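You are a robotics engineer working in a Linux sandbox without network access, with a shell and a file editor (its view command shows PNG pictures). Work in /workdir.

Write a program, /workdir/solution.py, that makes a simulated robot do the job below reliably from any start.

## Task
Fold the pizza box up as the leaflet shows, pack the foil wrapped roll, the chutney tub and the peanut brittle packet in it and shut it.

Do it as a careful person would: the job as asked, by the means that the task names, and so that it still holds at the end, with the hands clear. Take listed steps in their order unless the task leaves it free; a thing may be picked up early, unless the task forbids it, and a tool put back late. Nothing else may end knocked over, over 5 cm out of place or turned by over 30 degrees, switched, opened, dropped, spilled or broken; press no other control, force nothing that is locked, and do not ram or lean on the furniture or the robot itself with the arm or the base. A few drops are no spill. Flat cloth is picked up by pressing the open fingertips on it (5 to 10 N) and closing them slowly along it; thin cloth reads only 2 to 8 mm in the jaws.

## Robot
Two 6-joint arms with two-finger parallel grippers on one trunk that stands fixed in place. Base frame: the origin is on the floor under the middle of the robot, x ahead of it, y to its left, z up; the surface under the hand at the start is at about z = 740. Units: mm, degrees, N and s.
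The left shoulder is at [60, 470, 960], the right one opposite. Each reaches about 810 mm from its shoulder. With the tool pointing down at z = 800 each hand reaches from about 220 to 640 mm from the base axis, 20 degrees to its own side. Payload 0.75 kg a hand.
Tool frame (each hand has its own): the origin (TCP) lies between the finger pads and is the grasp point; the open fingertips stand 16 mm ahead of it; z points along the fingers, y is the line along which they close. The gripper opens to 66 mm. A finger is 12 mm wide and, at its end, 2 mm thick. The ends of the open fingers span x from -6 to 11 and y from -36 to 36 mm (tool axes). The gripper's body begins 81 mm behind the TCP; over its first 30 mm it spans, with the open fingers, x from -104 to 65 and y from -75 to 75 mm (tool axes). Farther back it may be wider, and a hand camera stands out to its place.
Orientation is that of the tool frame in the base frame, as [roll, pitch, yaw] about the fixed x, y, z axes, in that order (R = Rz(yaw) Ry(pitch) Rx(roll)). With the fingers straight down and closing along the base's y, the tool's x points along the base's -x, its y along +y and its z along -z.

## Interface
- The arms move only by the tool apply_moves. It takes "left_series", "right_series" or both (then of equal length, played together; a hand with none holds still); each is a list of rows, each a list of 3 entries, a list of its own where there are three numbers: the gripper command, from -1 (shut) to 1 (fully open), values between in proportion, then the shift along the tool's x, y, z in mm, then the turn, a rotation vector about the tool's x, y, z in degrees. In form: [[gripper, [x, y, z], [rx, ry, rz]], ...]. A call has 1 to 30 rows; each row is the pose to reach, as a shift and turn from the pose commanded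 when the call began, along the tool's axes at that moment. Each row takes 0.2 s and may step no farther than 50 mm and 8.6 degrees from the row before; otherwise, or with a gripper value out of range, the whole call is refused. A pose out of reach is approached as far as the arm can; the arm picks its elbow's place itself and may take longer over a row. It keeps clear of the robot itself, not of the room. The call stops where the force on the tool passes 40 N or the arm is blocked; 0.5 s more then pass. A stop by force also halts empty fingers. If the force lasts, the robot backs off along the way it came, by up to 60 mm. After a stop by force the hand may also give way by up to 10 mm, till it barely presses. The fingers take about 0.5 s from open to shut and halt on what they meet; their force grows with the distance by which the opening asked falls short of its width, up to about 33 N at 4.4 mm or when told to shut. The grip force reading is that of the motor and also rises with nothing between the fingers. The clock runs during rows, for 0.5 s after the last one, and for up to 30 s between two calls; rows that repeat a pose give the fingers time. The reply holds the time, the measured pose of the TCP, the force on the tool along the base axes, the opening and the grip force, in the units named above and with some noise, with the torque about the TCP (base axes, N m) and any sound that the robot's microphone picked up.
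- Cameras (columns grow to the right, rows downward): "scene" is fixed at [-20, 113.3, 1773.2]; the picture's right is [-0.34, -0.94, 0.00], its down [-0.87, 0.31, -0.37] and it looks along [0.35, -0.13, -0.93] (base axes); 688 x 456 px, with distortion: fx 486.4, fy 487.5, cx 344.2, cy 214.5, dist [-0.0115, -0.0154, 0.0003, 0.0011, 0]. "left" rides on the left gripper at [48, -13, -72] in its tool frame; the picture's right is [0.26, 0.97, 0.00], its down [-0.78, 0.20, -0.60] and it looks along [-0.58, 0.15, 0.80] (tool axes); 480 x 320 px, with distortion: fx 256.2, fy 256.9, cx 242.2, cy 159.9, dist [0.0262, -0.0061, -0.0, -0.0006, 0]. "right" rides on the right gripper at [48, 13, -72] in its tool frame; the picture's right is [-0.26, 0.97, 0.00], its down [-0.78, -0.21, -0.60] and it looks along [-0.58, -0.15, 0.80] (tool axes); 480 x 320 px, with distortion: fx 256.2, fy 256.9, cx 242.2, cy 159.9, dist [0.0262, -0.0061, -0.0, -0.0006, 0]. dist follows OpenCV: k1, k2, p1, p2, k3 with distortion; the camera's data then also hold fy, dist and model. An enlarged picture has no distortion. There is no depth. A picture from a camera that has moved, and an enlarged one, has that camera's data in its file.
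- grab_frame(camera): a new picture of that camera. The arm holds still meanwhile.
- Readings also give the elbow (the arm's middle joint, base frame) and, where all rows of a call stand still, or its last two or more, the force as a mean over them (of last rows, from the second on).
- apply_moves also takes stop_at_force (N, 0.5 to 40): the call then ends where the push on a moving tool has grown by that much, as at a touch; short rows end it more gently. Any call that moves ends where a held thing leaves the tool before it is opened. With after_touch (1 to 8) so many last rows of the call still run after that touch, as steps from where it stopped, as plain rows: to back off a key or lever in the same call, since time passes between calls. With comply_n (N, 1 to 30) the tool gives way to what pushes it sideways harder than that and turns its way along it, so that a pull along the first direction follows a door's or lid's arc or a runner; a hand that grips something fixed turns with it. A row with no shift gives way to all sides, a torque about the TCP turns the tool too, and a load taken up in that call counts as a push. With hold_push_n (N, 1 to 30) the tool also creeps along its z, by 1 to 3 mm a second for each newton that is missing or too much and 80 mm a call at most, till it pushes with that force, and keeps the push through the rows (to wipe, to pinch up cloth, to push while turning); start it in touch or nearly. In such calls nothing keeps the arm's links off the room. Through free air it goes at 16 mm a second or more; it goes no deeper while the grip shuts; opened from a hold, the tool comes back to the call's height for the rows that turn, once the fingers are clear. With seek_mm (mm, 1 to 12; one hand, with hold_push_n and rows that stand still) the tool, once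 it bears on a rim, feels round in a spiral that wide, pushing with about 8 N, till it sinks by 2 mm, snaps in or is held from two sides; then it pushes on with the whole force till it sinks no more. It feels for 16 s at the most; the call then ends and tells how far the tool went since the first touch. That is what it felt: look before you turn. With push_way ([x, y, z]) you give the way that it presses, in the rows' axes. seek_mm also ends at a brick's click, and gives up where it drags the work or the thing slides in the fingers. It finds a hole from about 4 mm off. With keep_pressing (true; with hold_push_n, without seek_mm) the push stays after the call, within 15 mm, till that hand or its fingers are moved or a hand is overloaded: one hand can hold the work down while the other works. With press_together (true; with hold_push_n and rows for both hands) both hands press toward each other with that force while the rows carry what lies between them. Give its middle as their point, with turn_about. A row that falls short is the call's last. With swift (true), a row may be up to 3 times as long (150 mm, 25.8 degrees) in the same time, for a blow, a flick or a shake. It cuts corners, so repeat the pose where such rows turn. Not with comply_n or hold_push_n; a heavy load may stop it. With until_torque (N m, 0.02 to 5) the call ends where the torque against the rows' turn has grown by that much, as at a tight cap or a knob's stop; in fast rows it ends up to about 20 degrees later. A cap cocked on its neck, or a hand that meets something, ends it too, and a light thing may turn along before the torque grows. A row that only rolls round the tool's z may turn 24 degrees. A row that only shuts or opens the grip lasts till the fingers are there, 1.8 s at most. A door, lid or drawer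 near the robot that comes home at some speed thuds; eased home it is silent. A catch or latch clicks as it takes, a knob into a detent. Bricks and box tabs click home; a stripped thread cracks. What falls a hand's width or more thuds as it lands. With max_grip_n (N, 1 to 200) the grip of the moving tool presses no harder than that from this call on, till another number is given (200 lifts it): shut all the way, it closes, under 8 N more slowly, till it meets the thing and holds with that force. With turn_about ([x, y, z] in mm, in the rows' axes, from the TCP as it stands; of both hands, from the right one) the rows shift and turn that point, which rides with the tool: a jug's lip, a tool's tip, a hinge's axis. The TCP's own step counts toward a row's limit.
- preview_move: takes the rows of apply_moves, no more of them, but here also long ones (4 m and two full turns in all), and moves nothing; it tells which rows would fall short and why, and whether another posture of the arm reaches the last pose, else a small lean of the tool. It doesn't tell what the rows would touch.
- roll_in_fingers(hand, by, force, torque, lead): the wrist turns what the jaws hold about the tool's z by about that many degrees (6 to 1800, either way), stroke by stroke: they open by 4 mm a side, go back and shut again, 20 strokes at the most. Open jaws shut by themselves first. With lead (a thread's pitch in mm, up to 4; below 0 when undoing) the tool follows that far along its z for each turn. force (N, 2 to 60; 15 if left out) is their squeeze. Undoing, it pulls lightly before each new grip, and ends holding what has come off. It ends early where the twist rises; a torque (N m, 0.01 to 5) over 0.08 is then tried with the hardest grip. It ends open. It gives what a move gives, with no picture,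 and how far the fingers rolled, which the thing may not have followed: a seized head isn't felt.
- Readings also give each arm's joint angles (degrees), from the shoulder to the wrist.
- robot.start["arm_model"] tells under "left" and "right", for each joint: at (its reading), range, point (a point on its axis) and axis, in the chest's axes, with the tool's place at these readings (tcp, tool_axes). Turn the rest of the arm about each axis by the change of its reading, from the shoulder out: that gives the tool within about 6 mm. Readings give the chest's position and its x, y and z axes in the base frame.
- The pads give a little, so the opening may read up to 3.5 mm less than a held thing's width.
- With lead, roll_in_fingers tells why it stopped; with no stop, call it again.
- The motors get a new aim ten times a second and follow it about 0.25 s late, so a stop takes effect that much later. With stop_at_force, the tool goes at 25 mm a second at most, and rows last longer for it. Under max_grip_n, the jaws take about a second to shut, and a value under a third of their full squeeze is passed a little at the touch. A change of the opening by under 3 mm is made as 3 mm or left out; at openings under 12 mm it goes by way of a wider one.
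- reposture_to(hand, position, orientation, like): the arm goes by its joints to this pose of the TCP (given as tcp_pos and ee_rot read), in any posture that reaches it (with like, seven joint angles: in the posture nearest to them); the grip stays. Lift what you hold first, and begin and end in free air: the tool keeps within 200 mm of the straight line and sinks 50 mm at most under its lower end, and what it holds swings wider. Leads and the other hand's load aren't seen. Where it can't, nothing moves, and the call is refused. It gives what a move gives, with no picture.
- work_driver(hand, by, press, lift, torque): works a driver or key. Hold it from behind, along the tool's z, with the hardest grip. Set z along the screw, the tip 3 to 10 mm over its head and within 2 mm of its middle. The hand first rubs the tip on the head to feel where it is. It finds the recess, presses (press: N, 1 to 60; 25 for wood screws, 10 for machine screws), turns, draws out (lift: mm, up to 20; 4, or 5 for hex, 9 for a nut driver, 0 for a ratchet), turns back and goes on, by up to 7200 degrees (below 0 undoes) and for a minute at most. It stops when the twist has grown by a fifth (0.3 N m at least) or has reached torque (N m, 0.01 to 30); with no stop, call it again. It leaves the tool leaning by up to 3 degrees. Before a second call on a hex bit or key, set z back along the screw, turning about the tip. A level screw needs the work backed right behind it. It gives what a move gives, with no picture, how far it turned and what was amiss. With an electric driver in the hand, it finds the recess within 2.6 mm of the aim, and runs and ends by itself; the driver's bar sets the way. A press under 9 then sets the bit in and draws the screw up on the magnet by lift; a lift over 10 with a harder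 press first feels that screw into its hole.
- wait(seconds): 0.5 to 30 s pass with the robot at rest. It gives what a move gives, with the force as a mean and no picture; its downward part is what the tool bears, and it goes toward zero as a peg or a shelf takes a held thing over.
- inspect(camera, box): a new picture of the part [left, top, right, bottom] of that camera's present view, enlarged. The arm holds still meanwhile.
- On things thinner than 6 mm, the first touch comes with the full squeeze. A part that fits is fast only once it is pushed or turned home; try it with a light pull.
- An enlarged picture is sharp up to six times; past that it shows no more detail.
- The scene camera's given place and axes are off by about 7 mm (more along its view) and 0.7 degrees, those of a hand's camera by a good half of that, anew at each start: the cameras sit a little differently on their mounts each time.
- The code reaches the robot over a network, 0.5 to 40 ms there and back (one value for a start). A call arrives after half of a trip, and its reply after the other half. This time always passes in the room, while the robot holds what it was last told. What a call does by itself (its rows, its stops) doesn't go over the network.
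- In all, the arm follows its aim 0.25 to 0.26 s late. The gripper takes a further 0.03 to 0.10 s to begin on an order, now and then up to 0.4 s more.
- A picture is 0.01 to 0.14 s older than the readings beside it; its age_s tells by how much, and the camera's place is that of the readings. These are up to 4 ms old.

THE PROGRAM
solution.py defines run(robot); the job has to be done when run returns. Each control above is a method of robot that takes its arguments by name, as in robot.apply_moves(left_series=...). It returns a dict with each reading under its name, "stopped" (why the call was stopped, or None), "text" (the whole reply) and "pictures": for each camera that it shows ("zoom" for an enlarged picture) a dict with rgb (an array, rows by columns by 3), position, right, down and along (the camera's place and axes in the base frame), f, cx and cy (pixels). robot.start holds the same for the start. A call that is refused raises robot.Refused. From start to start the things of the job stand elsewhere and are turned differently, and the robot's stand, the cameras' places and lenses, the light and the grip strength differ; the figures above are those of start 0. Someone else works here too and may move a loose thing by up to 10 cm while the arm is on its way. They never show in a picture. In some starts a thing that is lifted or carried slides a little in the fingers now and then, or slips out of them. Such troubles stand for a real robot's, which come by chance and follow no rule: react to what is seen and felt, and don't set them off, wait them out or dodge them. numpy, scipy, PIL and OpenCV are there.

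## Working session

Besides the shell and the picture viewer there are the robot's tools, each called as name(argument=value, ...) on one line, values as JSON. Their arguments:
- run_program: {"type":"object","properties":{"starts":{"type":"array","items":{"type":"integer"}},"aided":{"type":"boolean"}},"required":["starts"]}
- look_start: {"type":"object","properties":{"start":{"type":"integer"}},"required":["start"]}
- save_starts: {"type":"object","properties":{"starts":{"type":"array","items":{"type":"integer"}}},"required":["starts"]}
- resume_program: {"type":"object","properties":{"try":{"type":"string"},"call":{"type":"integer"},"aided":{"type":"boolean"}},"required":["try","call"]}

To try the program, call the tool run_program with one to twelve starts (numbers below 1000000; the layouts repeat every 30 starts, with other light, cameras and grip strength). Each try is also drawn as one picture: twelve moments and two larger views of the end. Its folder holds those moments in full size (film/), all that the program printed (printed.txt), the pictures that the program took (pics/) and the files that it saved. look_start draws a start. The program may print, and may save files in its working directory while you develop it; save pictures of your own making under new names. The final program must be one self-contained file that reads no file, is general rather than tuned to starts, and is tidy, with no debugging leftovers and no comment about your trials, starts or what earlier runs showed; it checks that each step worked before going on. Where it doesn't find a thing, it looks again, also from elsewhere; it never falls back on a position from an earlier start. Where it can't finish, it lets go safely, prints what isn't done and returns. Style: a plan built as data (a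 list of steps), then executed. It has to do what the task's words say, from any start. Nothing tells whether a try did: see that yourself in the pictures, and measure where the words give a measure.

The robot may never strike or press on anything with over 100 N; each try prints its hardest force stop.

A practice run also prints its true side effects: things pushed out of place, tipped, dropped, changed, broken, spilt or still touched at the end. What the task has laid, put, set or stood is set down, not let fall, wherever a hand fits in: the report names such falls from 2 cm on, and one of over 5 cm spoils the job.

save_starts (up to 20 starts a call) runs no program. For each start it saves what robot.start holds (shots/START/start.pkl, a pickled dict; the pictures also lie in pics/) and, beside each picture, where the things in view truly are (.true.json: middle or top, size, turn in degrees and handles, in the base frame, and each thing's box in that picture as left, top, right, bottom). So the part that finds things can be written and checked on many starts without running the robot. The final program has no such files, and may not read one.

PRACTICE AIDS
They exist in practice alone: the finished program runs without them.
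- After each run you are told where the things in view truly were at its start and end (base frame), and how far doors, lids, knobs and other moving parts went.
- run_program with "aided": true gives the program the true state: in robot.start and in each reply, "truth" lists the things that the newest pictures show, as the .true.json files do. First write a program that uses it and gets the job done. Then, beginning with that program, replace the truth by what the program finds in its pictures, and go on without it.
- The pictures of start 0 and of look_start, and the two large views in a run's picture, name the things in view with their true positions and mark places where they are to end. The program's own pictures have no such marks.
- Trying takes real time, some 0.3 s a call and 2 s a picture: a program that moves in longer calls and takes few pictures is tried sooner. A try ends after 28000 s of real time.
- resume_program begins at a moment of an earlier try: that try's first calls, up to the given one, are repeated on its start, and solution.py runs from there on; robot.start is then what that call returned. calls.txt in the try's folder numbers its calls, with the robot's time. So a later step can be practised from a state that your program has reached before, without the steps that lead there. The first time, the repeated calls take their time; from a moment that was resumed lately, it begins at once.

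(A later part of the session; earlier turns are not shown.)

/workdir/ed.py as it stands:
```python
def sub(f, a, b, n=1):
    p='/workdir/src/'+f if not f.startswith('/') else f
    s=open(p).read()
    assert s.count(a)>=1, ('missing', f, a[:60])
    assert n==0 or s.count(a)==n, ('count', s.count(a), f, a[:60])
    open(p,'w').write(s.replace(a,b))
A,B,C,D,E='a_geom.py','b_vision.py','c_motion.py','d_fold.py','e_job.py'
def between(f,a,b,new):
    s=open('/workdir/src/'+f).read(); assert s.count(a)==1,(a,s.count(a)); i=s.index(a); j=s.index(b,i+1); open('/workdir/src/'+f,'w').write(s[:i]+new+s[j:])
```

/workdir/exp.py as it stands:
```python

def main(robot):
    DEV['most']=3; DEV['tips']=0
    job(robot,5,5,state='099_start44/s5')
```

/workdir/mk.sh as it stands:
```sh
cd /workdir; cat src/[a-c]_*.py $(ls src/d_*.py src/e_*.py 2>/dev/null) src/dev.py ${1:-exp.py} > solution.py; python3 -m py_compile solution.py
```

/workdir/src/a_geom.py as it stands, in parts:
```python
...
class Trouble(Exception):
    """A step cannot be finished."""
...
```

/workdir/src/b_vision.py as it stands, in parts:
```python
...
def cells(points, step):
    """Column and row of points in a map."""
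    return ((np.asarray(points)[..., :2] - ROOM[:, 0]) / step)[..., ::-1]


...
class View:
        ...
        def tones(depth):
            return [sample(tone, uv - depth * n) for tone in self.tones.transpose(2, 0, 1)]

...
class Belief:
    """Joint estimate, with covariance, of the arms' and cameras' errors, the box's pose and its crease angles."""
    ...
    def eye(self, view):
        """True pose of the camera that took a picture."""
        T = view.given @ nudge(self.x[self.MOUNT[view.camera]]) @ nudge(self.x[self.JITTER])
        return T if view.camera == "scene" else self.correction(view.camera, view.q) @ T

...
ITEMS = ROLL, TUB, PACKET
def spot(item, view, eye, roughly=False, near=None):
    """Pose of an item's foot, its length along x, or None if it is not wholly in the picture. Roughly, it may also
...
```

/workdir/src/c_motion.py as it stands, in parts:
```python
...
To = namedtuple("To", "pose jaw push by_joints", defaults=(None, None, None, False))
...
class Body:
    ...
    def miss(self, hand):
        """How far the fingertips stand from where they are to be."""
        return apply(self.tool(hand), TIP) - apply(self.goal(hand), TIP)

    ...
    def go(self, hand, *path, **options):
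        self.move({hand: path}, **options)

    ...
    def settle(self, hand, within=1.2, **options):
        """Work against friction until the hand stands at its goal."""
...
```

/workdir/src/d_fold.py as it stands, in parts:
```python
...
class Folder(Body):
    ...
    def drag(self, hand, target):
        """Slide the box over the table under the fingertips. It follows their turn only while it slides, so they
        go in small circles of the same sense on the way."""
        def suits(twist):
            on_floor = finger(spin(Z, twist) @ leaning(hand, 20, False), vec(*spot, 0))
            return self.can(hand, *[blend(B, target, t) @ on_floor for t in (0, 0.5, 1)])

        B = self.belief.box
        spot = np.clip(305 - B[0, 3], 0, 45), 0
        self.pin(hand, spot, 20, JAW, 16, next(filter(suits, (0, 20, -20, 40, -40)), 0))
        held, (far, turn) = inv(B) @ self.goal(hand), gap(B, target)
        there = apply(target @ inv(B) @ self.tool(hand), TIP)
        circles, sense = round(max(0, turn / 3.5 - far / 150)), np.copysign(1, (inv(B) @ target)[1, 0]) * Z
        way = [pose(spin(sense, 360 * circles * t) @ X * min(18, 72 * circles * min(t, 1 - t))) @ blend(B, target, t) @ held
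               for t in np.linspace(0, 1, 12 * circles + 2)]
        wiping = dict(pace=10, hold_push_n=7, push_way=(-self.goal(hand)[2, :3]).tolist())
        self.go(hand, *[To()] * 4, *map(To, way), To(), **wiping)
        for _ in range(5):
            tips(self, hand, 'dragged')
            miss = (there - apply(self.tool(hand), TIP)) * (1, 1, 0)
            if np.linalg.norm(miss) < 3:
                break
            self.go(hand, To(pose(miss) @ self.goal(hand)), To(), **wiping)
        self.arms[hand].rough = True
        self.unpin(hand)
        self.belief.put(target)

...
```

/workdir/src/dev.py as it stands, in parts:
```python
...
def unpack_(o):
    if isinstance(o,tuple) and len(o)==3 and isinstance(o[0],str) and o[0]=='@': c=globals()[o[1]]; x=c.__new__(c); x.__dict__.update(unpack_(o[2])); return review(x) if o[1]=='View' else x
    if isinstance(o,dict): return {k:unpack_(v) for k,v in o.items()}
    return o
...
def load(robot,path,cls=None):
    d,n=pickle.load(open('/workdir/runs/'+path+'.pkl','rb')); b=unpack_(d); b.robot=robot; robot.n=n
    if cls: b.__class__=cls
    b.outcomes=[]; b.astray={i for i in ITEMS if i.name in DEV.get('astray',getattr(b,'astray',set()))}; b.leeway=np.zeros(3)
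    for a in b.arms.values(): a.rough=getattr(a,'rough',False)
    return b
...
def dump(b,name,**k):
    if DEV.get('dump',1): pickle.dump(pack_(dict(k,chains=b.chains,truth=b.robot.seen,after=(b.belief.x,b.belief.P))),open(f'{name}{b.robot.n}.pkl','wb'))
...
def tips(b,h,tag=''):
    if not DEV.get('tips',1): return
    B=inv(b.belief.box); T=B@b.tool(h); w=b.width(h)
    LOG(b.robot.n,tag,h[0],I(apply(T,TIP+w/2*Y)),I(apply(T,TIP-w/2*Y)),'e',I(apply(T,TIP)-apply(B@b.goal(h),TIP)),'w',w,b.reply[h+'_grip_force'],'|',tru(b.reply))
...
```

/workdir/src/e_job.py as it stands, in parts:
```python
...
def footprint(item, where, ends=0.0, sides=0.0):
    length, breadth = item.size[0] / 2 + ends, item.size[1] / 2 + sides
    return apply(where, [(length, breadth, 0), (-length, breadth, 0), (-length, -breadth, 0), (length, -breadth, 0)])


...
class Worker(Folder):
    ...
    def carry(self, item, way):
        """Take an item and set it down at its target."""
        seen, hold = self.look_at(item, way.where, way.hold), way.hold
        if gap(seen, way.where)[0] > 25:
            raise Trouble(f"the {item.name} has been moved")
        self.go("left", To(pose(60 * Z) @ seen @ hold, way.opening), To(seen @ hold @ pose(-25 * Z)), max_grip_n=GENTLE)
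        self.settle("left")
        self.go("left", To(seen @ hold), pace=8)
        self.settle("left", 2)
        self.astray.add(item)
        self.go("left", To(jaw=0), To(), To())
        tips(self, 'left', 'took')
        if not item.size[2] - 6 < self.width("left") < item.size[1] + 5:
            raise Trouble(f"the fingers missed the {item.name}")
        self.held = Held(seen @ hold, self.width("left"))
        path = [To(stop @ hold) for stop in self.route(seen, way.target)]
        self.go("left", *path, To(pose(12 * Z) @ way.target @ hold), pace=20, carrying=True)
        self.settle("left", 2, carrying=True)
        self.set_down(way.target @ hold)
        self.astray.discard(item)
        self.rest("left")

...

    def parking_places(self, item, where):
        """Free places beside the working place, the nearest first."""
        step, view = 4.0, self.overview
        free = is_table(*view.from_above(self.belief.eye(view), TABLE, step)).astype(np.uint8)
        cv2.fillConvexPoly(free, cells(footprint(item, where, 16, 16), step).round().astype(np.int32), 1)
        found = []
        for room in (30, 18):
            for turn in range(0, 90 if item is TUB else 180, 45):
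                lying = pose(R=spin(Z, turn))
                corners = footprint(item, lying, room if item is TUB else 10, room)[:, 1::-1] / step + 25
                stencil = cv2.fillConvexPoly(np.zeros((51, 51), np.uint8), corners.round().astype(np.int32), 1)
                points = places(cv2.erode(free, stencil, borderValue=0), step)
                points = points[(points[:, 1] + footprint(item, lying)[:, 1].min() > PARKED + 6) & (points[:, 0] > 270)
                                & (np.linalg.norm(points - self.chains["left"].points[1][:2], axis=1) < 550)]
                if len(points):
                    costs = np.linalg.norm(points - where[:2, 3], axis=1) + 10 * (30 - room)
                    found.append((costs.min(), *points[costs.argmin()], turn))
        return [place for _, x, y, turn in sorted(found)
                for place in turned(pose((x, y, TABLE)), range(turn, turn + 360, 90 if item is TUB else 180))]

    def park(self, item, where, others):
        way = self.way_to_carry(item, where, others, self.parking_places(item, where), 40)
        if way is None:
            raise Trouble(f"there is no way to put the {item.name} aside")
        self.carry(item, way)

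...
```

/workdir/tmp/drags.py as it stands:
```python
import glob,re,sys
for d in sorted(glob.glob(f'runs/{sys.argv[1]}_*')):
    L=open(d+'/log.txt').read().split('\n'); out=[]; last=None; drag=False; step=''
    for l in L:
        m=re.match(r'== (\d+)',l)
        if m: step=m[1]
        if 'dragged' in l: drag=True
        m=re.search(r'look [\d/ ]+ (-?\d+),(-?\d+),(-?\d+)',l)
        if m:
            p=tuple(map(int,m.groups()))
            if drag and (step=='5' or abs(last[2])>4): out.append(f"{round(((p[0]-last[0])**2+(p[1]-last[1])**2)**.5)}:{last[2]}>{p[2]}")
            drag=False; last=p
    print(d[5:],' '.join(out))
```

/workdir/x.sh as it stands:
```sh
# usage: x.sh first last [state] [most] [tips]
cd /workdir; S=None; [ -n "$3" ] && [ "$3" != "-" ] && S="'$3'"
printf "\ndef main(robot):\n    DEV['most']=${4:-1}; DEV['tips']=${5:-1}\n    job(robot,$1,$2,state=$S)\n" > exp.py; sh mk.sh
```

```bash
cd /workdir && python3 tmp/drags.py 100; cat runs/100_start44/log.txt | cut -c1-200
```

```text
100_start44 
== 5.1 slide the blank into place (call 100, 0s)
114 look 99 378,-45,21 e-6,3,1
127 look 100 377,-35,15 e-6,1,1
139 look 100 377,-49,12 e-5,2,1
150 look 100 377,-53,9 e-6,2,1
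161 look 100 378,-59,6 e-6,2,1
TROUBLE 161 the box does not slide into place
162 look 100 378,-59,6 e-6,2,1
== 5.2 slide the blank into place (call 162, 353s)
173 look 100 376,-60,4 e-6,2,1
185 look 100 377,-71,3 e-6,2,1
DONE call 185
END sim 407.8 real 150 cpu 4
```

```bash
cd /workdir && grep -v "^[0-9]* \(pin\|dragged\|grip\|start\|over\|swap\|pinch\)" runs/099_start41/log.txt | cut -c1-170 | sed -n '1,40p'; echo ...; grep -A45 "== 22.1" runs/099_start41/log.txt | cut -c1-170; sed -n 1,110p src/b_vision.py
```

```text
== 0.1 find the blank (call 2, 2s)
5 look 98 383,-110,-3 e0,6,1
== 1.1 check the arms against the cameras (call 5, 6s)
8 cal l 0.98 -25,155,95 d [-1.6  3.6  0.7]
11 cal l 1.00 -8,220,89 d [-0.7  0.6 -0.2]
14 cal l 0.96 -41,133,92 d [-0.1  0.3 -0.2]
18 cal r 0.98 -14,-172,95 d [3.5 2.5 0.3]
21 cal r 0.99 6,-241,88 d [ 1.1 -0.8 -0.1]
24 cal r 0.99 -40,-159,94 d [-0.3  0.   0. ]
26 look 95 386,-114,-3 e3,2,1
== 2.1 put the foil wrapped roll out of the way (call 26, 44s)
31 spot f 581,207 d10,0,-2 true 588,205,752
34 took l 176,314,0 186,347,0 e -3,-2,-6 w 35.1 4.0 | 383,-116,741 -4 t0 
39 down l 146,323,11 144,358,11 e 4,-3,6 w 35.1 3.6 | 
== 3.1 put the chutney tub out of the way (call 45, 78s)
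== 4.1 put the peanut brittle packet out of the way (call 46, 78s)
51 spot p 581,108 d0,1,1 true 579,107,749
55 took l 182,213,6 185,252,6 e 1,-1,-1 w 39.8 7.0 | 
57 down l 183,412,6 144,409,6 e -2,-1,0 w 39.8 6.7 | 
== 5.1 slide the blank into place (call 62, 111s)
75 look 100 376,-71,-2 e3,1,0
== 6.1 check the arms at the working place (call 75, 139s)
78 cal l 0.99 -5,256,85 d [-0.1 -0.2 -0.3]
81 cal l 0.97 27,160,90 d [-0.  -0.2  0.2]
84 cal l 0.87 -41,157,85 d [ 0.  -0.2  0. ]
89 cal r 0.99 3,-277,86 d [ 0.2  0.4 -0.2]
92 cal r 0.98 29,-181,89 d [0.2 0.1 0.2]
95 cal r 1.00 -37,-182,84 d [-0.2 -0.2 -0.1]
97 look 93 375,-71,-2 e2,1,0
== 7.1 loosen the inner wall (call 97, 180s)
106 38 49.8 l 0,180,35 0,143,7 e 0,0,3 w 46.4 7.3 | 374,-72,741 -2 t0 top=6 inner=35 
113 look 96/99 377,-75,-2 e1,2,0 inner=12
122 38 48.3 l 0,178,34 0,141,7 e 0,-2,3 w 45.2 7.7 | 376,-78,741 -2 t0 top=5 inner=48 
129 look 94/99 379,-79,-2 e1,2,-0 inner=21
== 8.1 fold the near side up (call 129, 251s)
138 18 57.4 r -128,1,21 -74,1,4 e -1,1,0 w 56.9 9.1 | ns=23 
145 look 94/100 381,-78,-2 e1,2,1 ns=6
154 28 54.7 r -123,-1,26 -79,0,3 e -4,0,-1 w 49.5 2.3 | 382,-79,741 -3 t0 ns=36 
161 look 89/100 387,-77,-3 e2,1,0 ns=13
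165 look 93 387,-77,-3 e1,2,0 ns=13/15 inner=21/22
...
== 22.1 pack the foil wrapped roll (call 716, 1592s)
721 spot f 543,219 None true 551,216,752
724 spot f 543,219 d7,-2,1 true 551,216,752
731 took l 187,154,17 186,191,17 e 7,6,11 w 36.7 4.6 | 371,50,741 0 t0 back=38 nbe=84 fbe=85 
STOP 732 stopped in row 22 (left hand): the force on the tool passed its limit at 40 N (the readings are from after the
TROUBLE 732 stopped in row 22 (left hand): the force on the tool passed its limit at 40 N (the readings are from after the stop)
734 down l 181,151,5 180,186,5 e 2,2,0 w 34.7 5.9 | 340,-105,741 -1 t0 lid=1 
741 look 99 341,-104,-2 e1,1,-1 back=37/36 nw=94/90
== 22.2 pack the foil wrapped roll (call 741, 1643s)
752 look 99 370,41,-0 e0,0,-0 top=90/78
760 spot f 539,221 d5,-2,-0 true 546,219,752
760 spot f 539,221 d16,-1,-2 true 546,219,752
760 spot f 539,221 d0,0,0 true 546,219,752
perch 552 216 -12
764 spot f 539,221 None true 546,219,752
767 spot f 539,221 None true 546,219,752
770 spot f 539,221 d20,0,-0 true 546,219,752
778 took l 190,164,6 188,199,6 e 1,1,1 w 34.7 5.6 | 370,41,741 0 t0 top=78 inner=101 back=36 
780 down l -1,-58,8 -1,-23,8 e -1,0,0 w 35.1 6.1 | 370,40,741 0 t0 
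786 look 98 370,41,-0 e0,1,-0
== 22.3 pack the foil wrapped roll (call 791, 1729s)
803 spot f 354,3 d1,-2,1 true 354,1,755
803 spot f 354,3 d-2,-1,2 true 354,1,755
803 spot f 354,3 d5,0,-1 true 354,1,755
perch 354 5 4
807 spot f 354,3 d1,-1,1 true 354,1,755
814 took l -15,-56,3 -15,-21,3 e 0,0,-3 w 34.7 5.6 | 370,41,741 0 t0 
819 down l -2,-56,7 -2,-21,7 e -2,1,-1 w 34.7 5.5 | 
825 look 97 370,41,-0 e0,0,-0
== 23.1 pack the chutney tub (call 826, 1791s)
830 spot c 414,208 d0,0,0 true 416,208,752
835 took l 44,190,5 44,144,5 e 0,-1,-1 w 46.0 5.4 | 
837 down l 35,45,8 34,-1,8 e -1,-2,0 w 46.0 5.1 | 
842 look 98 370,41,-0 e0,0,-0
== 24.1 pack the peanut brittle packet (call 843, 1814s)
851 spot p 591,297 d0,5,-0 true 590,300,749
855 took l 199,268,-1 237,255,-1 e -3,1,-6 w 39.8 5.9 | 
858 down l -56,23,7 -16,23,7 e -1,-1,0 w 39.8 6.2 | 
864 look 98 369,41,-0 e-1,0,-0
== 25.1 shut the lid (call 865, 1853s)
870 rim l -28,76,57 28,77,57 e 0,0,1 w 55.8 0.2 | 
871 look 98 369,41,0 e-1,0,0 inner=90/101
877 pushed r 24,-15,93 -27,-15,93 e -1,1,1 w 50.7 0.0 | 369,41,741 0 t0 back=90 lid=61 nbe=90 
880 look 99 57 3 369,42,0 e0,1,0 back=91/90 lid=61/62 nbe=85/90 fbe=83/90
882 take l 0,87,97 0,35,103 e 0,0,-1 w 52.6 0.3 | lid=68 fbe=90 flap=61 
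886 (72, 120) l 2,68,73 3,43,92 e 3,5,-3 w 31.6 0.6 | 371,40,741 0 t0 back=88 lid=76 flap=107 

# ---------------------------------------------------------------- pictures

def sample(image, uv):
    return map_coordinates(image, uv.T[::-1], order=1, mode="nearest")


def is_table(warmth, green, light):
    return (warmth < 0.2) & (light > -0.8)


def is_card(warmth, green, light):
    return (warmth > 0.6) & (warmth < 1.4) & (green < 0.17) & (light > -1.1)


def is_yellow(warmth, green, light):
    return (warmth > 1.0) & (green > 0.17)


def is_green(warmth, green, light):
    return (warmth < 1.0) & (green > 0.27) & (light > -0.45)


def is_pale(warmth, green, light):
    return (warmth > 0.24) & (warmth < 0.62) & (np.abs(green) < 0.15) & (light > -0.35)


ROOM = np.array([[140.0, 780.0], [-800.0, 600.0]])      # x and y range of the maps


def cells(points, step):
    """Column and row of points in a map."""
    return ((np.asarray(points)[..., :2] - ROOM[:, 0]) / step)[..., ::-1]


def places(mask, step):
    return np.argwhere(mask) * step + ROOM[:, 0]


def disc(radius):
    return cv2.getStructuringElement(cv2.MORPH_ELLIPSE, (2 * int(radius) + 1,) * 2)


def blobs(mask, opening, closing):
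    """The filled patches of a mask, as contours."""
    mask = cv2.morphologyEx(mask.astype(np.uint8), cv2.MORPH_CLOSE, disc(closing))
    mask = cv2.morphologyEx(mask, cv2.MORPH_OPEN, disc(opening))
    return cv2.findContours(mask, cv2.RETR_EXTERNAL, cv2.CHAIN_APPROX_NONE)[0]


class View:
    """One picture with its camera's data. Colours are taken as log ratios to the table's blue, which is free of the
    camera's cast; edge points are kept undistorted, about the picture's centre."""

    def __init__(self, camera, picture):
        self.camera, self.rgb, self.f = camera, picture["rgb"], picture["f"]
        self.K = np.array([[self.f, 0, picture["cx"]], [0, picture.get("fy", self.f), picture["cy"]], [0, 0, 1.0]])
        self.dist = np.array(picture.get("dist", np.zeros(5)), float)
        axes = np.c_[picture["right"], picture["down"], picture["along"]]
        self.given = pose(picture["position"], Rotation.from_matrix(axes).as_matrix())
        self.smooth = cv2.GaussianBlur(self.rgb.astype(np.float32), (0, 0), 0.7) + 8
        red, green, blue = np.log(self.smooth).transpose(2, 0, 1)
        tones = np.dstack([red - blue, green - (red + blue) / 2, green])
        lit = tones[green > np.percentile(green, 80) - 0.7]
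        table = np.median(lit[lit[:, 0] < np.percentile(lit[:, 0], 3) + 0.15], axis=0)
        self.tones = tones - table
        self.tint = self.smooth[..., 0] - self.smooth[..., 2] * np.exp(table[0] + 0.4)
        self.q = self.width = self.outline = None

    def ideal(self, uv):
        if not len(uv):
            return np.zeros((0, 2))
        return cv2.undistortPoints(np.asarray(uv, float).reshape(-1, 1, 2), self.K, self.dist).reshape(-1, 2) * self.f

    def pixels(self, in_camera):
        points = np.asarray(in_camera, float).reshape(-1, 1, 3)
        return cv2.projectPoints(points, np.zeros(3), np.zeros(3), self.K, self.dist)[0].reshape(-1, 2)

    def card_outline(self):
        """Points where brown card borders on the blue table, with outward normals."""
        tint, found = self.tint, []
        for across, (a, b) in enumerate(((tint[:-1], tint[1:]), (tint[:, :-1], tint[:, 1:]))):
            v, u = np.nonzero(a * b < 0)
            t = a[v, u] / (a[v, u] - b[v, u])
            found.append(np.c_[u + t * across, v + t * (1 - across)])
        uv = np.vstack(found)
        gy, gx = np.gradient(cv2.GaussianBlur(np.clip(self.tones[..., 0], 0, 0.8), (0, 0), 1.2))
        n = -np.c_[sample(gx, uv), sample(gy, uv)]
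        n /= np.linalg.norm(n, axis=1)[:, None] + 1e-9

        def tones(depth):
            return [sample(tone, uv - depth * n) for tone in self.tones.transpose(2, 0, 1)]

        good = (is_card(*tones(2)) | is_card(*tones(3.5))) & (is_table(*tones(-2)) | is_table(*tones(-3.5)))
        good &= ~is_yellow(*tones(5))
        return self.ideal(uv[good]), n[good]

    def from_above(self, eye, height, step):
        """The tones on a level plane, as maps over x and y; not-a-number where the picture doesn't reach."""
        x, y = np.meshgrid(*(np.arange(low, high, step) for low, high in ROOM), indexing="ij")
        P = apply(inv(eye), np.dstack([x, y, np.full(x.shape, height)]))
        xy = P[..., :2] / np.maximum(P[..., 2:], 1)
        r2 = np.square(xy).sum(2, keepdims=True)
        uv = xy * (1 + self.dist[0] * r2 + self.dist[1] * r2 ** 2) * np.diag(self.K)[:2] + self.K[:2, 2]
        uv = np.where(r2 < 2, uv, -9).astype(np.float32)
        maps = cv2.remap(self.tones, uv, None, cv2.INTER_LINEAR, borderValue=(np.nan,) * 3)
        return maps.transpose(2, 0, 1)

    def dark_outline(self):
        """Points where something black borders on anything lighter, with outward normals."""
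```

```bash
cd /workdir && cat tmp/mask.py; cat lib.py; ls runs/099_start41/ | grep spot; ls runs/099_start41/pics | sed -n '1,12p'
```

```text
import sys; sys.path.insert(0,'/workdir')
from lib import *
ims=[]
for f in sys.argv[1:]:
    d=unpack_(pickle.load(open('runs/'+f+'.pkl','rb'))); v=d['views'][0]
    t=v.tones.transpose(2,0,1); im=v.rgb[...,::-1].copy(); m=is_pale(*t)
    o=im.copy(); o[m]=(0,0,255)
    w=cv2.applyColorMap(np.clip(t[0]*170,0,255).astype(np.uint8),cv2.COLORMAP_JET)
    ims.append(np.hstack([cv2.resize(x,(480,320)) for x in (im,o,w)]))
cv2.imwrite('tmp/a.png',np.vstack(ims))
import glob
exec(''.join(open(f).read() for f in sorted(glob.glob('/workdir/src/[a-e]_*.py'))+['/workdir/src/dev.py']))
import json
def things(path):
    t=json.load(open(path)); t=t['things'] if isinstance(t,dict) else t
    return {o['name']:o for o in t}
spot10_770.pkl
spot11_803.pkl
spot12_803.pkl
spot13_803.pkl
spot14_807.pkl
spot15_830.pkl
spot16_851.pkl
spot1_31.pkl
spot2_51.pkl
spot3_721.pkl
spot4_724.pkl
spot5_760.pkl
spot6_760.pkl
spot7_760.pkl
spot8_764.pkl
spot9_767.pkl
000_left.json
000_left.png
000_right.json
000_right.png
000_scene.json
000_scene.png
005_scene.json
005_scene.png
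006_zoom.json
006_zoom.png
010_left.json
010_left.png
```

```bash
cd /workdir && python3 tmp/mask.py 099_start41/spot1_31 099_start41/spot3_721 099_start41/spot9_767 099_start41/spot10_770
```

```text
(no output)
```

View /workdir/tmp/a.png

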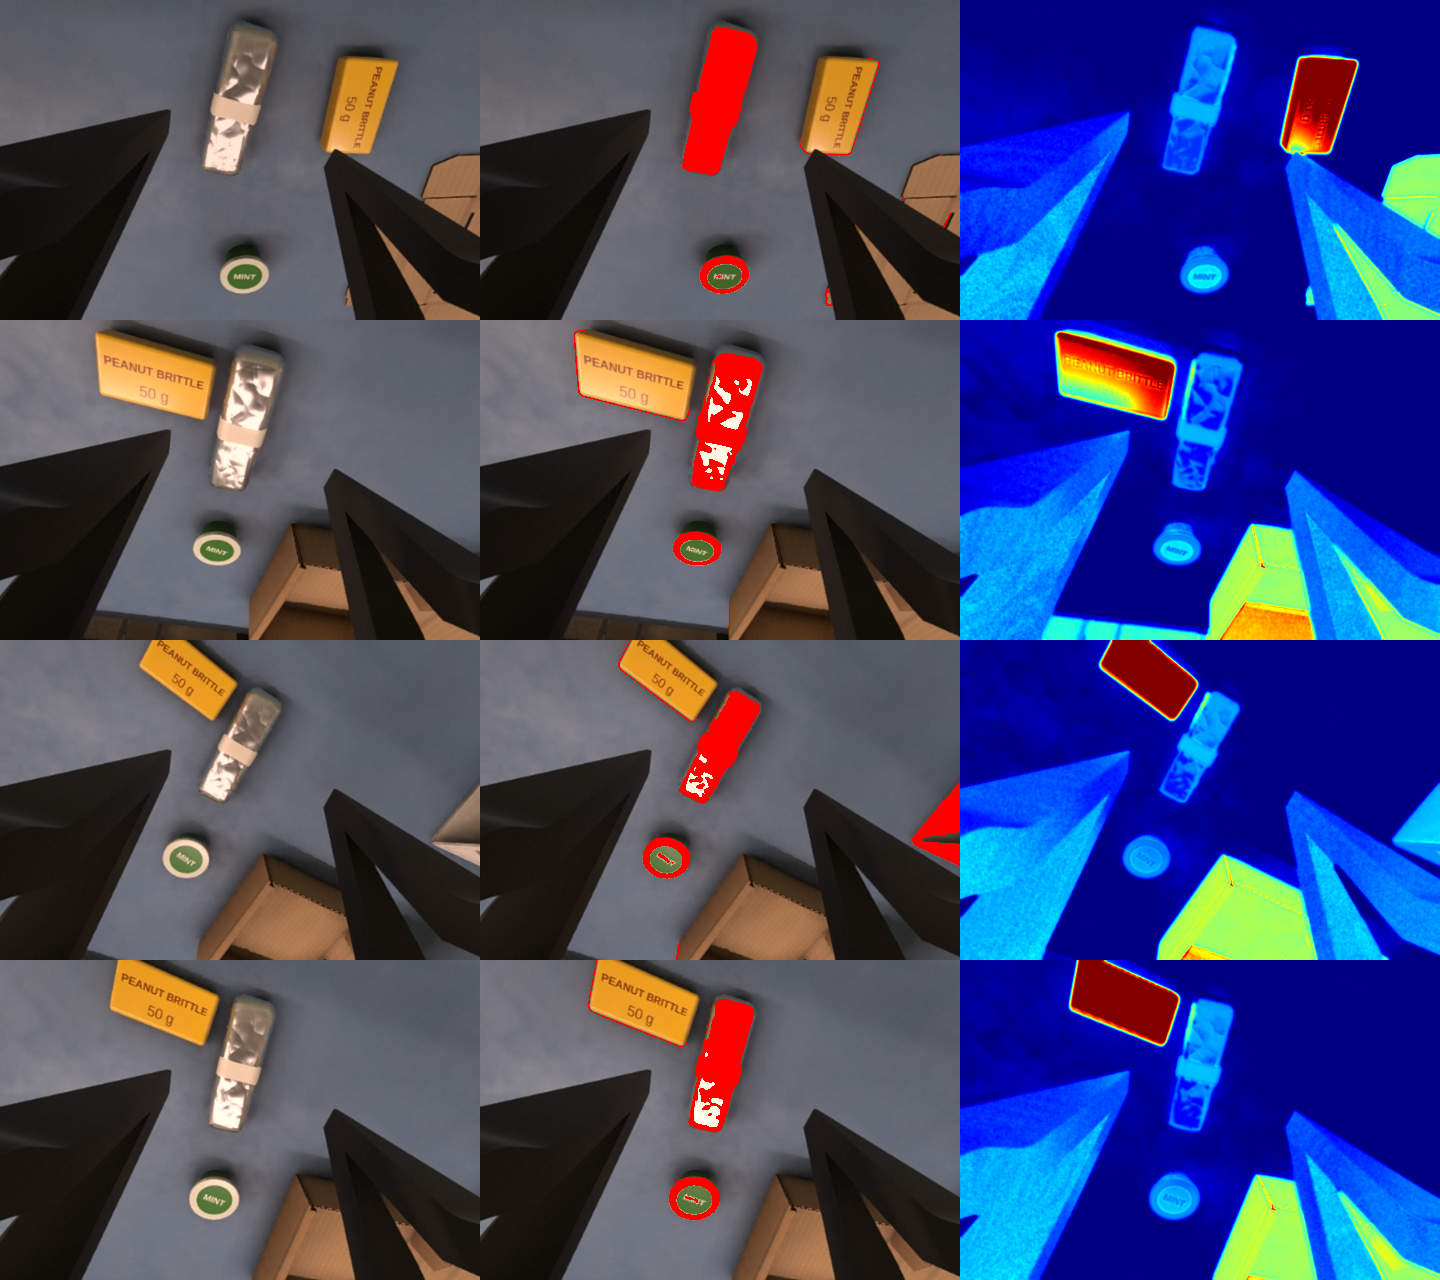

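```bash
cd /workdir && cat > tmp/sat.py <<'E'
import glob,cv2,numpy as np
R=[]
fs=glob.glob('runs/09[5-9]_*/pics/*.png')+glob.glob('shots/*/pics/*.png')
print(len(fs))
for f in fs:
    im=cv2.imread(f); m=(im[...,2]>248)&(im[...,0]>200)
    n,l,st,_=cv2.connectedComponentsWithStats(m.astype(np.uint8))
    R.append((st[1:,4].max()/m.size if n>1 else 0,f))
R.sort(reverse=True)
seen=set(); ims=[]
for a,f in R:
    k=f.split('/')[1]
    if k in seen: continue
    seen.add(k); print('%.3f'%a,f); im=cv2.imread(f); m=(im[...,2]>248)&(im[...,0]>200); im[m]=(255,0,255); ims.append(cv2.resize(im,(400,267)))
    if len(ims)==12: break
cv2.imwrite('tmp/a.png',np.vstack([np.hstack(ims[i:i+4]) for i in (0,4,8)]))
E
python3 tmp/sat.py
```

```text
2740
0.042 shots/15/pics/000_right.png
0.041 runs/095_start6/pics/816_left.png
0.024 shots/5/pics/000_right.png
0.021 runs/096_start6/pics/824_left.png
0.017 runs/099_start37/pics/130_right.png
0.016 runs/097_start27/pics/017_left.png
0.013 runs/097_start6/pics/030_right.png
0.012 runs/099_start35/pics/000_right.png
0.009 shots/3/pics/000_right.png
0.009 shots/6/pics/000_left.png
0.008 runs/097_start26/pics/544_left.png
0.008 runs/099_start44/pics/059_left.png
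```

View /workdir/tmp/a.png

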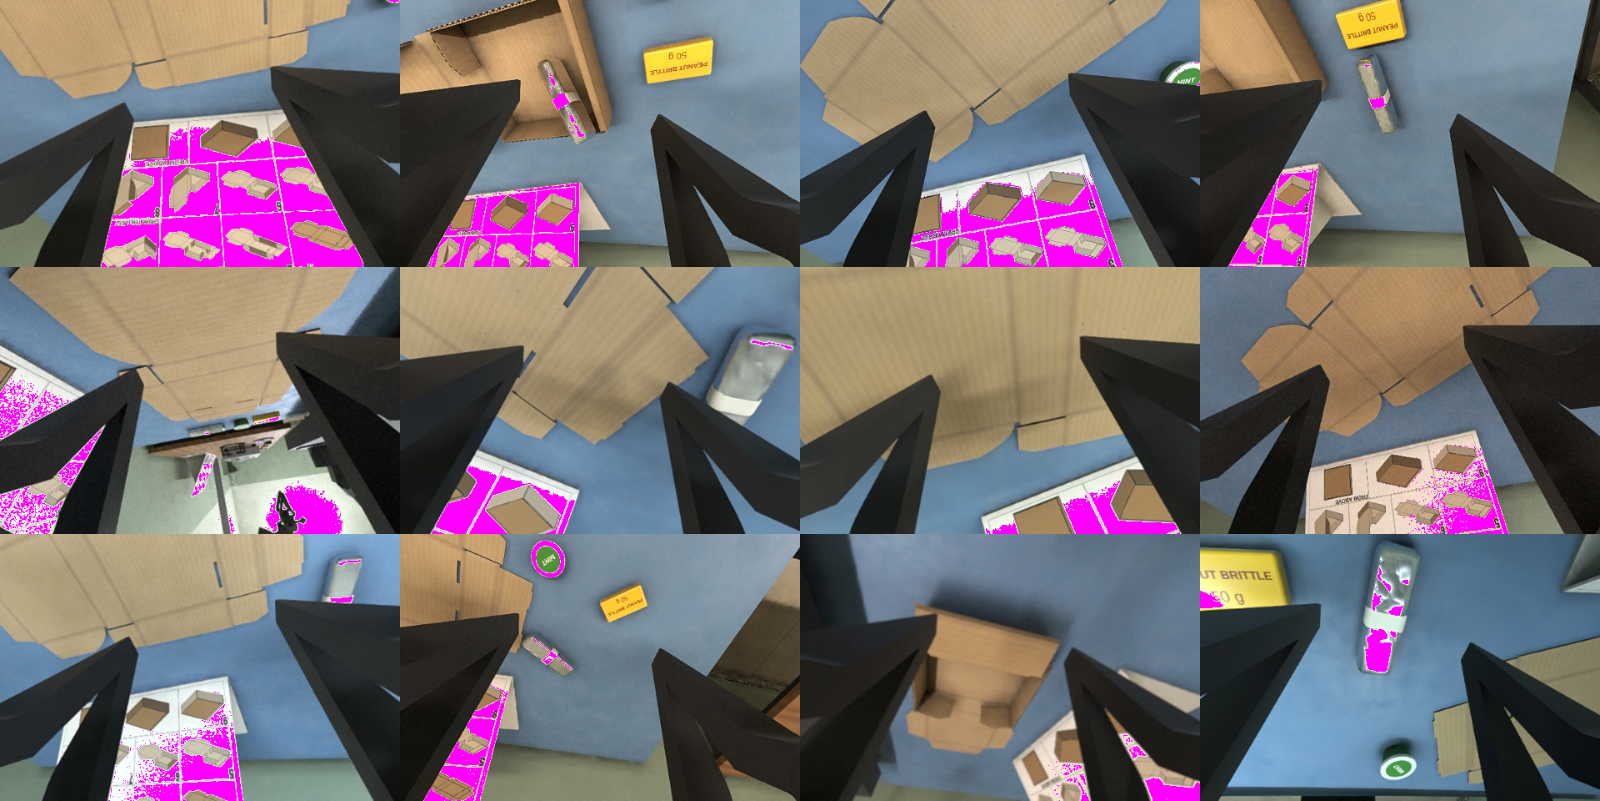

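```bash
cd /workdir && cat > tmp/spots.py <<'E'
import sys; sys.path.insert(0,'/workdir')
from lib import *
out=[]
for f in sorted(glob.glob('runs/09[5-9]_*/spot*_*.pkl')):
    d=unpack_(pickle.load(open(f,'rb'))); v=d['views'][0]
    bel=Belief(d['chains']); bel.x,bel.P=d['after']; eye=bel.eye(v)
    T=d['truth']; c=[(np.linalg.norm(np.array(T[i.name]['centre'][:2])-d['where'][:2,3]),k) for k,i in enumerate(ITEMS) if i.name in T]
    if not c: continue
    item=ITEMS[min(c)[1]]
    if T[item.name]['centre'][2]>760: continue
    r=[]
    for roughly in (False,True):
        s=spot(item,v,eye,roughly,d['where']); r.append(None if s is None else (s[:2,3]-T[item.name]['centre'][:2]).round())
    out.append((f,item.name[0],r))
pickle.dump(out,open(sys.argv[1],'wb'))
for n in 'fcp':
    o=[x for x in out if x[1]==n]; ok=[x[2][0] for x in o if x[2][0] is not None]
    print(n,len(o),len(ok),np.percentile(np.linalg.norm(ok,axis=1),(50,90,100)))
E
python3 tmp/spots.py tmp/sp0.pkl
python3 - <<'E'
from ed import *
sub(B,'''        self.tones = tones - table
''','''        self.tones = tones - table
        self.tones[(self.smooth.max(2) > 252) & (self.smooth.min(2) > 200)] = 0.4, 0, 0.8      # blown out: white
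''')
E
python3 tmp/spots.py tmp/sp1.pkl
python3 - <<'E'
import pickle,numpy as np
a,b=[pickle.load(open(f'/workdir/tmp/sp{i}.pkl','rb')) for i in (0,1)]
for x,y in zip(a,b):
    if y[2][0] is None or x[2][0] is None or np.abs(x[2][0]-y[2][0]).max()>1: print(x[0][5:],x[1],x[2],y[2])
E
```

```text
f 62 53 [4.1 8.4 9.8]
c 49 49 [4.1 7.1 8.9]
p 42 38 [ 4.1  6.1 11.2]
f 62 58 [3.8 8.3 9.8]
c 49 49 [4.1 7.1 8.9]
p 42 38 [ 4.1  6.1 11.2]
096_start6/spot7_765.pkl f [None, None] [None, array([-5., -2.])]
096_start6/spot8_768.pkl f [None, array([-3., -3.])] [None, array([-3., -3.])]
096_start6/spot9_771.pkl f [None, array([10., -3.])] [None, array([-3., -2.])]
097_start20/spot3_64.pkl p [None, None] [None, None]
097_start20/spot5_82.pkl p [None, None] [None, None]
097_start25/spot3_68.pkl p [None, array([11.,  5.])] [None, array([11.,  5.])]
099_start41/spot10_770.pkl f [None, array([13.,  2.])] [array([-1.,  1.]), array([-1.,  1.])]
099_start41/spot13_803.pkl f [None, array([5., 3.])] [None, array([5., 3.])]
099_start41/spot3_721.pkl f [None, None] [array([1., 0.]), array([1., 0.])]
099_start41/spot6_760.pkl f [None, array([9., 1.])] [array([-1.,  1.]), array([-1.,  1.])]
099_start41/spot8_764.pkl f [None, None] [array([1., 0.]), array([1., 0.])]
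099_start41/spot9_767.pkl f [None, array([8., 0.])] [array([-1.,  1.]), array([-1.,  1.])]
099_start59/spot4_822.pkl p [None, array([20.,  8.])] [None, array([20.,  8.])]
```

```bash
cd /workdir && python3 - <<'E'
from ed import *
sub(D,'turn / 3.5 - far / 150','turn / 2 - far / 100')
sub(E,'''    def parking_places(self, item, where):
        """Free places beside the working place, the nearest first."""''','''    def parking_places(self, item, where, others):
        """Free places beside the working place, with room for fingers beside every item; the nearest first."""''')
sub(E,'''        cv2.fillConvexPoly(free, cells(footprint(item, where, 16, 16), step).round().astype(np.int32), 1)
''','''        taken = [(footprint(other, place, 0, 14), 0) for other, place in others.items()]
        for corners, is_free in [(footprint(item, where, 16, 16), 1)] + taken:
            cv2.fillConvexPoly(free, cells(corners, step).round().astype(np.int32), is_free)
''')
sub(E,'self.parking_places(item, where), 40)','self.parking_places(item, where, others), 40)')
sub(E,'''        self.go("left", To(seen @ hold), pace=8)
        self.settle("left", 2)
''','''        self.go("left", To(seen @ hold), To(), pace=8)
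        tips(self, 'left', 'lowered')
        if self.miss("left")[2] > 7:
            raise Trouble(f"a finger has landed on something beside the {item.name}")
        self.settle("left", 2)
''')
E
python3 tmp/mask.py 097_start25/spot3_68 099_start59/spot4_822 096_start6/spot8_768; grep -h " took " runs/09[5-9]_*/log.txt | awk '{print $7}' | awk -F, '{print $3}' | sort -n | uniq -c | tr '\n' ' '
```

```text
      2 -6       2 -4      11 -3      34 -2      31 -1      29 0      12 1       1 2       1 5       1 11 
```

View /workdir/tmp/a.png

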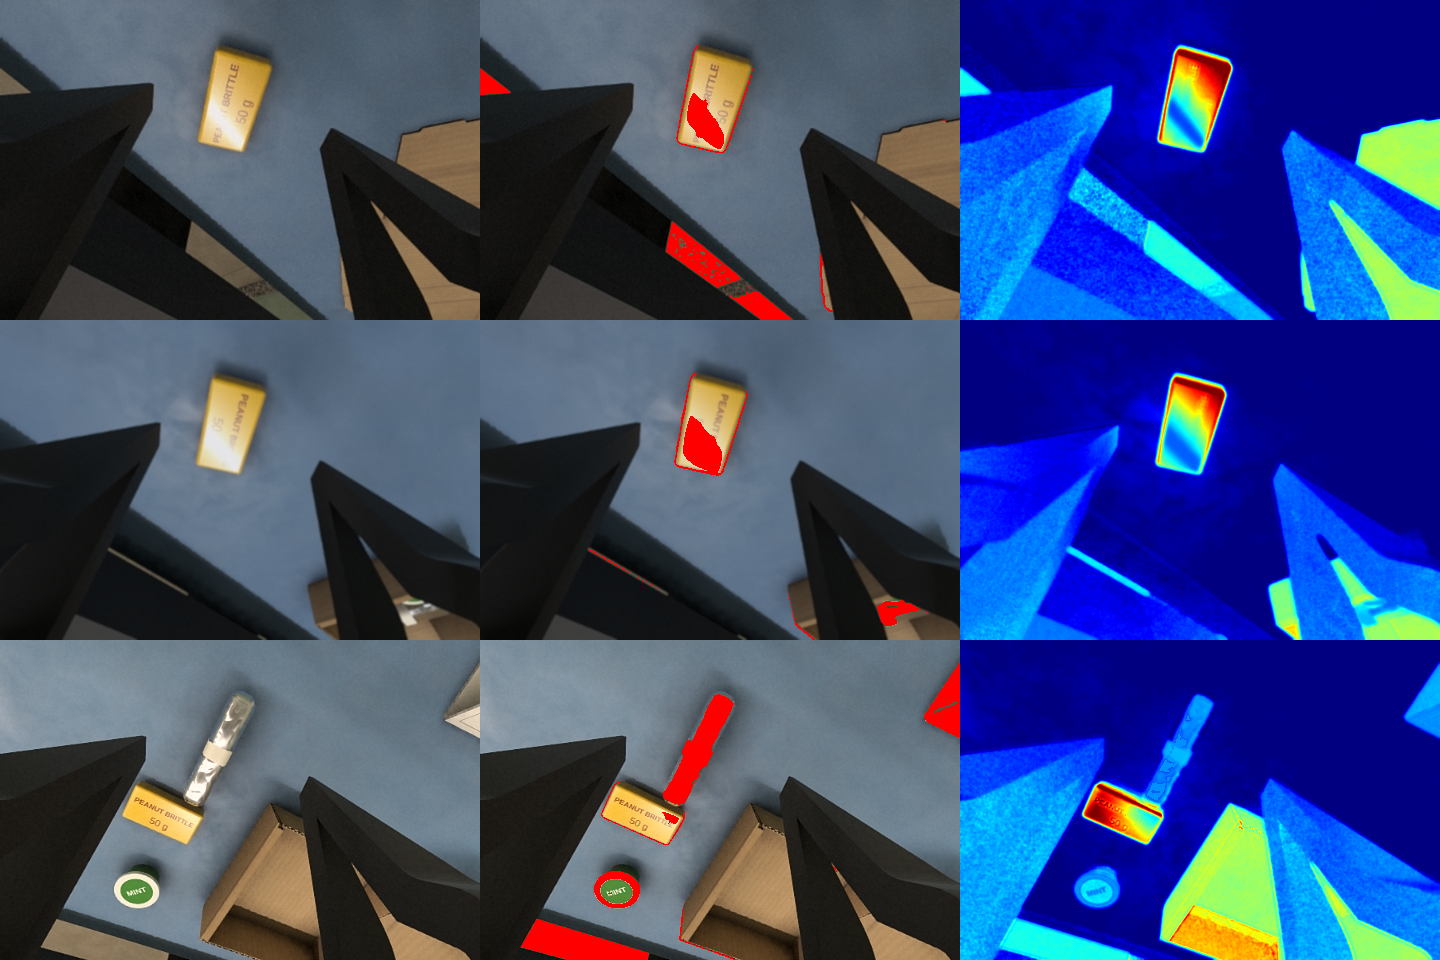

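```bash
cd /workdir && sh x.sh 0 26 - 9 && cat sl.sh lg.sh
```

```text
cd /workdir; for d in $(ls -d runs/* | tail -${1:-1}); do echo $d; grep -E "^== [0-9]+\.[2-9]|TROUBLE|FAILED|DONE|enough|END|Error|File|CLEAR.* -?[0-9] at" $d/log.txt | cut -c1-170; done
cd /workdir; for d in $(ls -d runs/* | tail -${1:-1}); do echo $d; cat $d/log.txt; done
```

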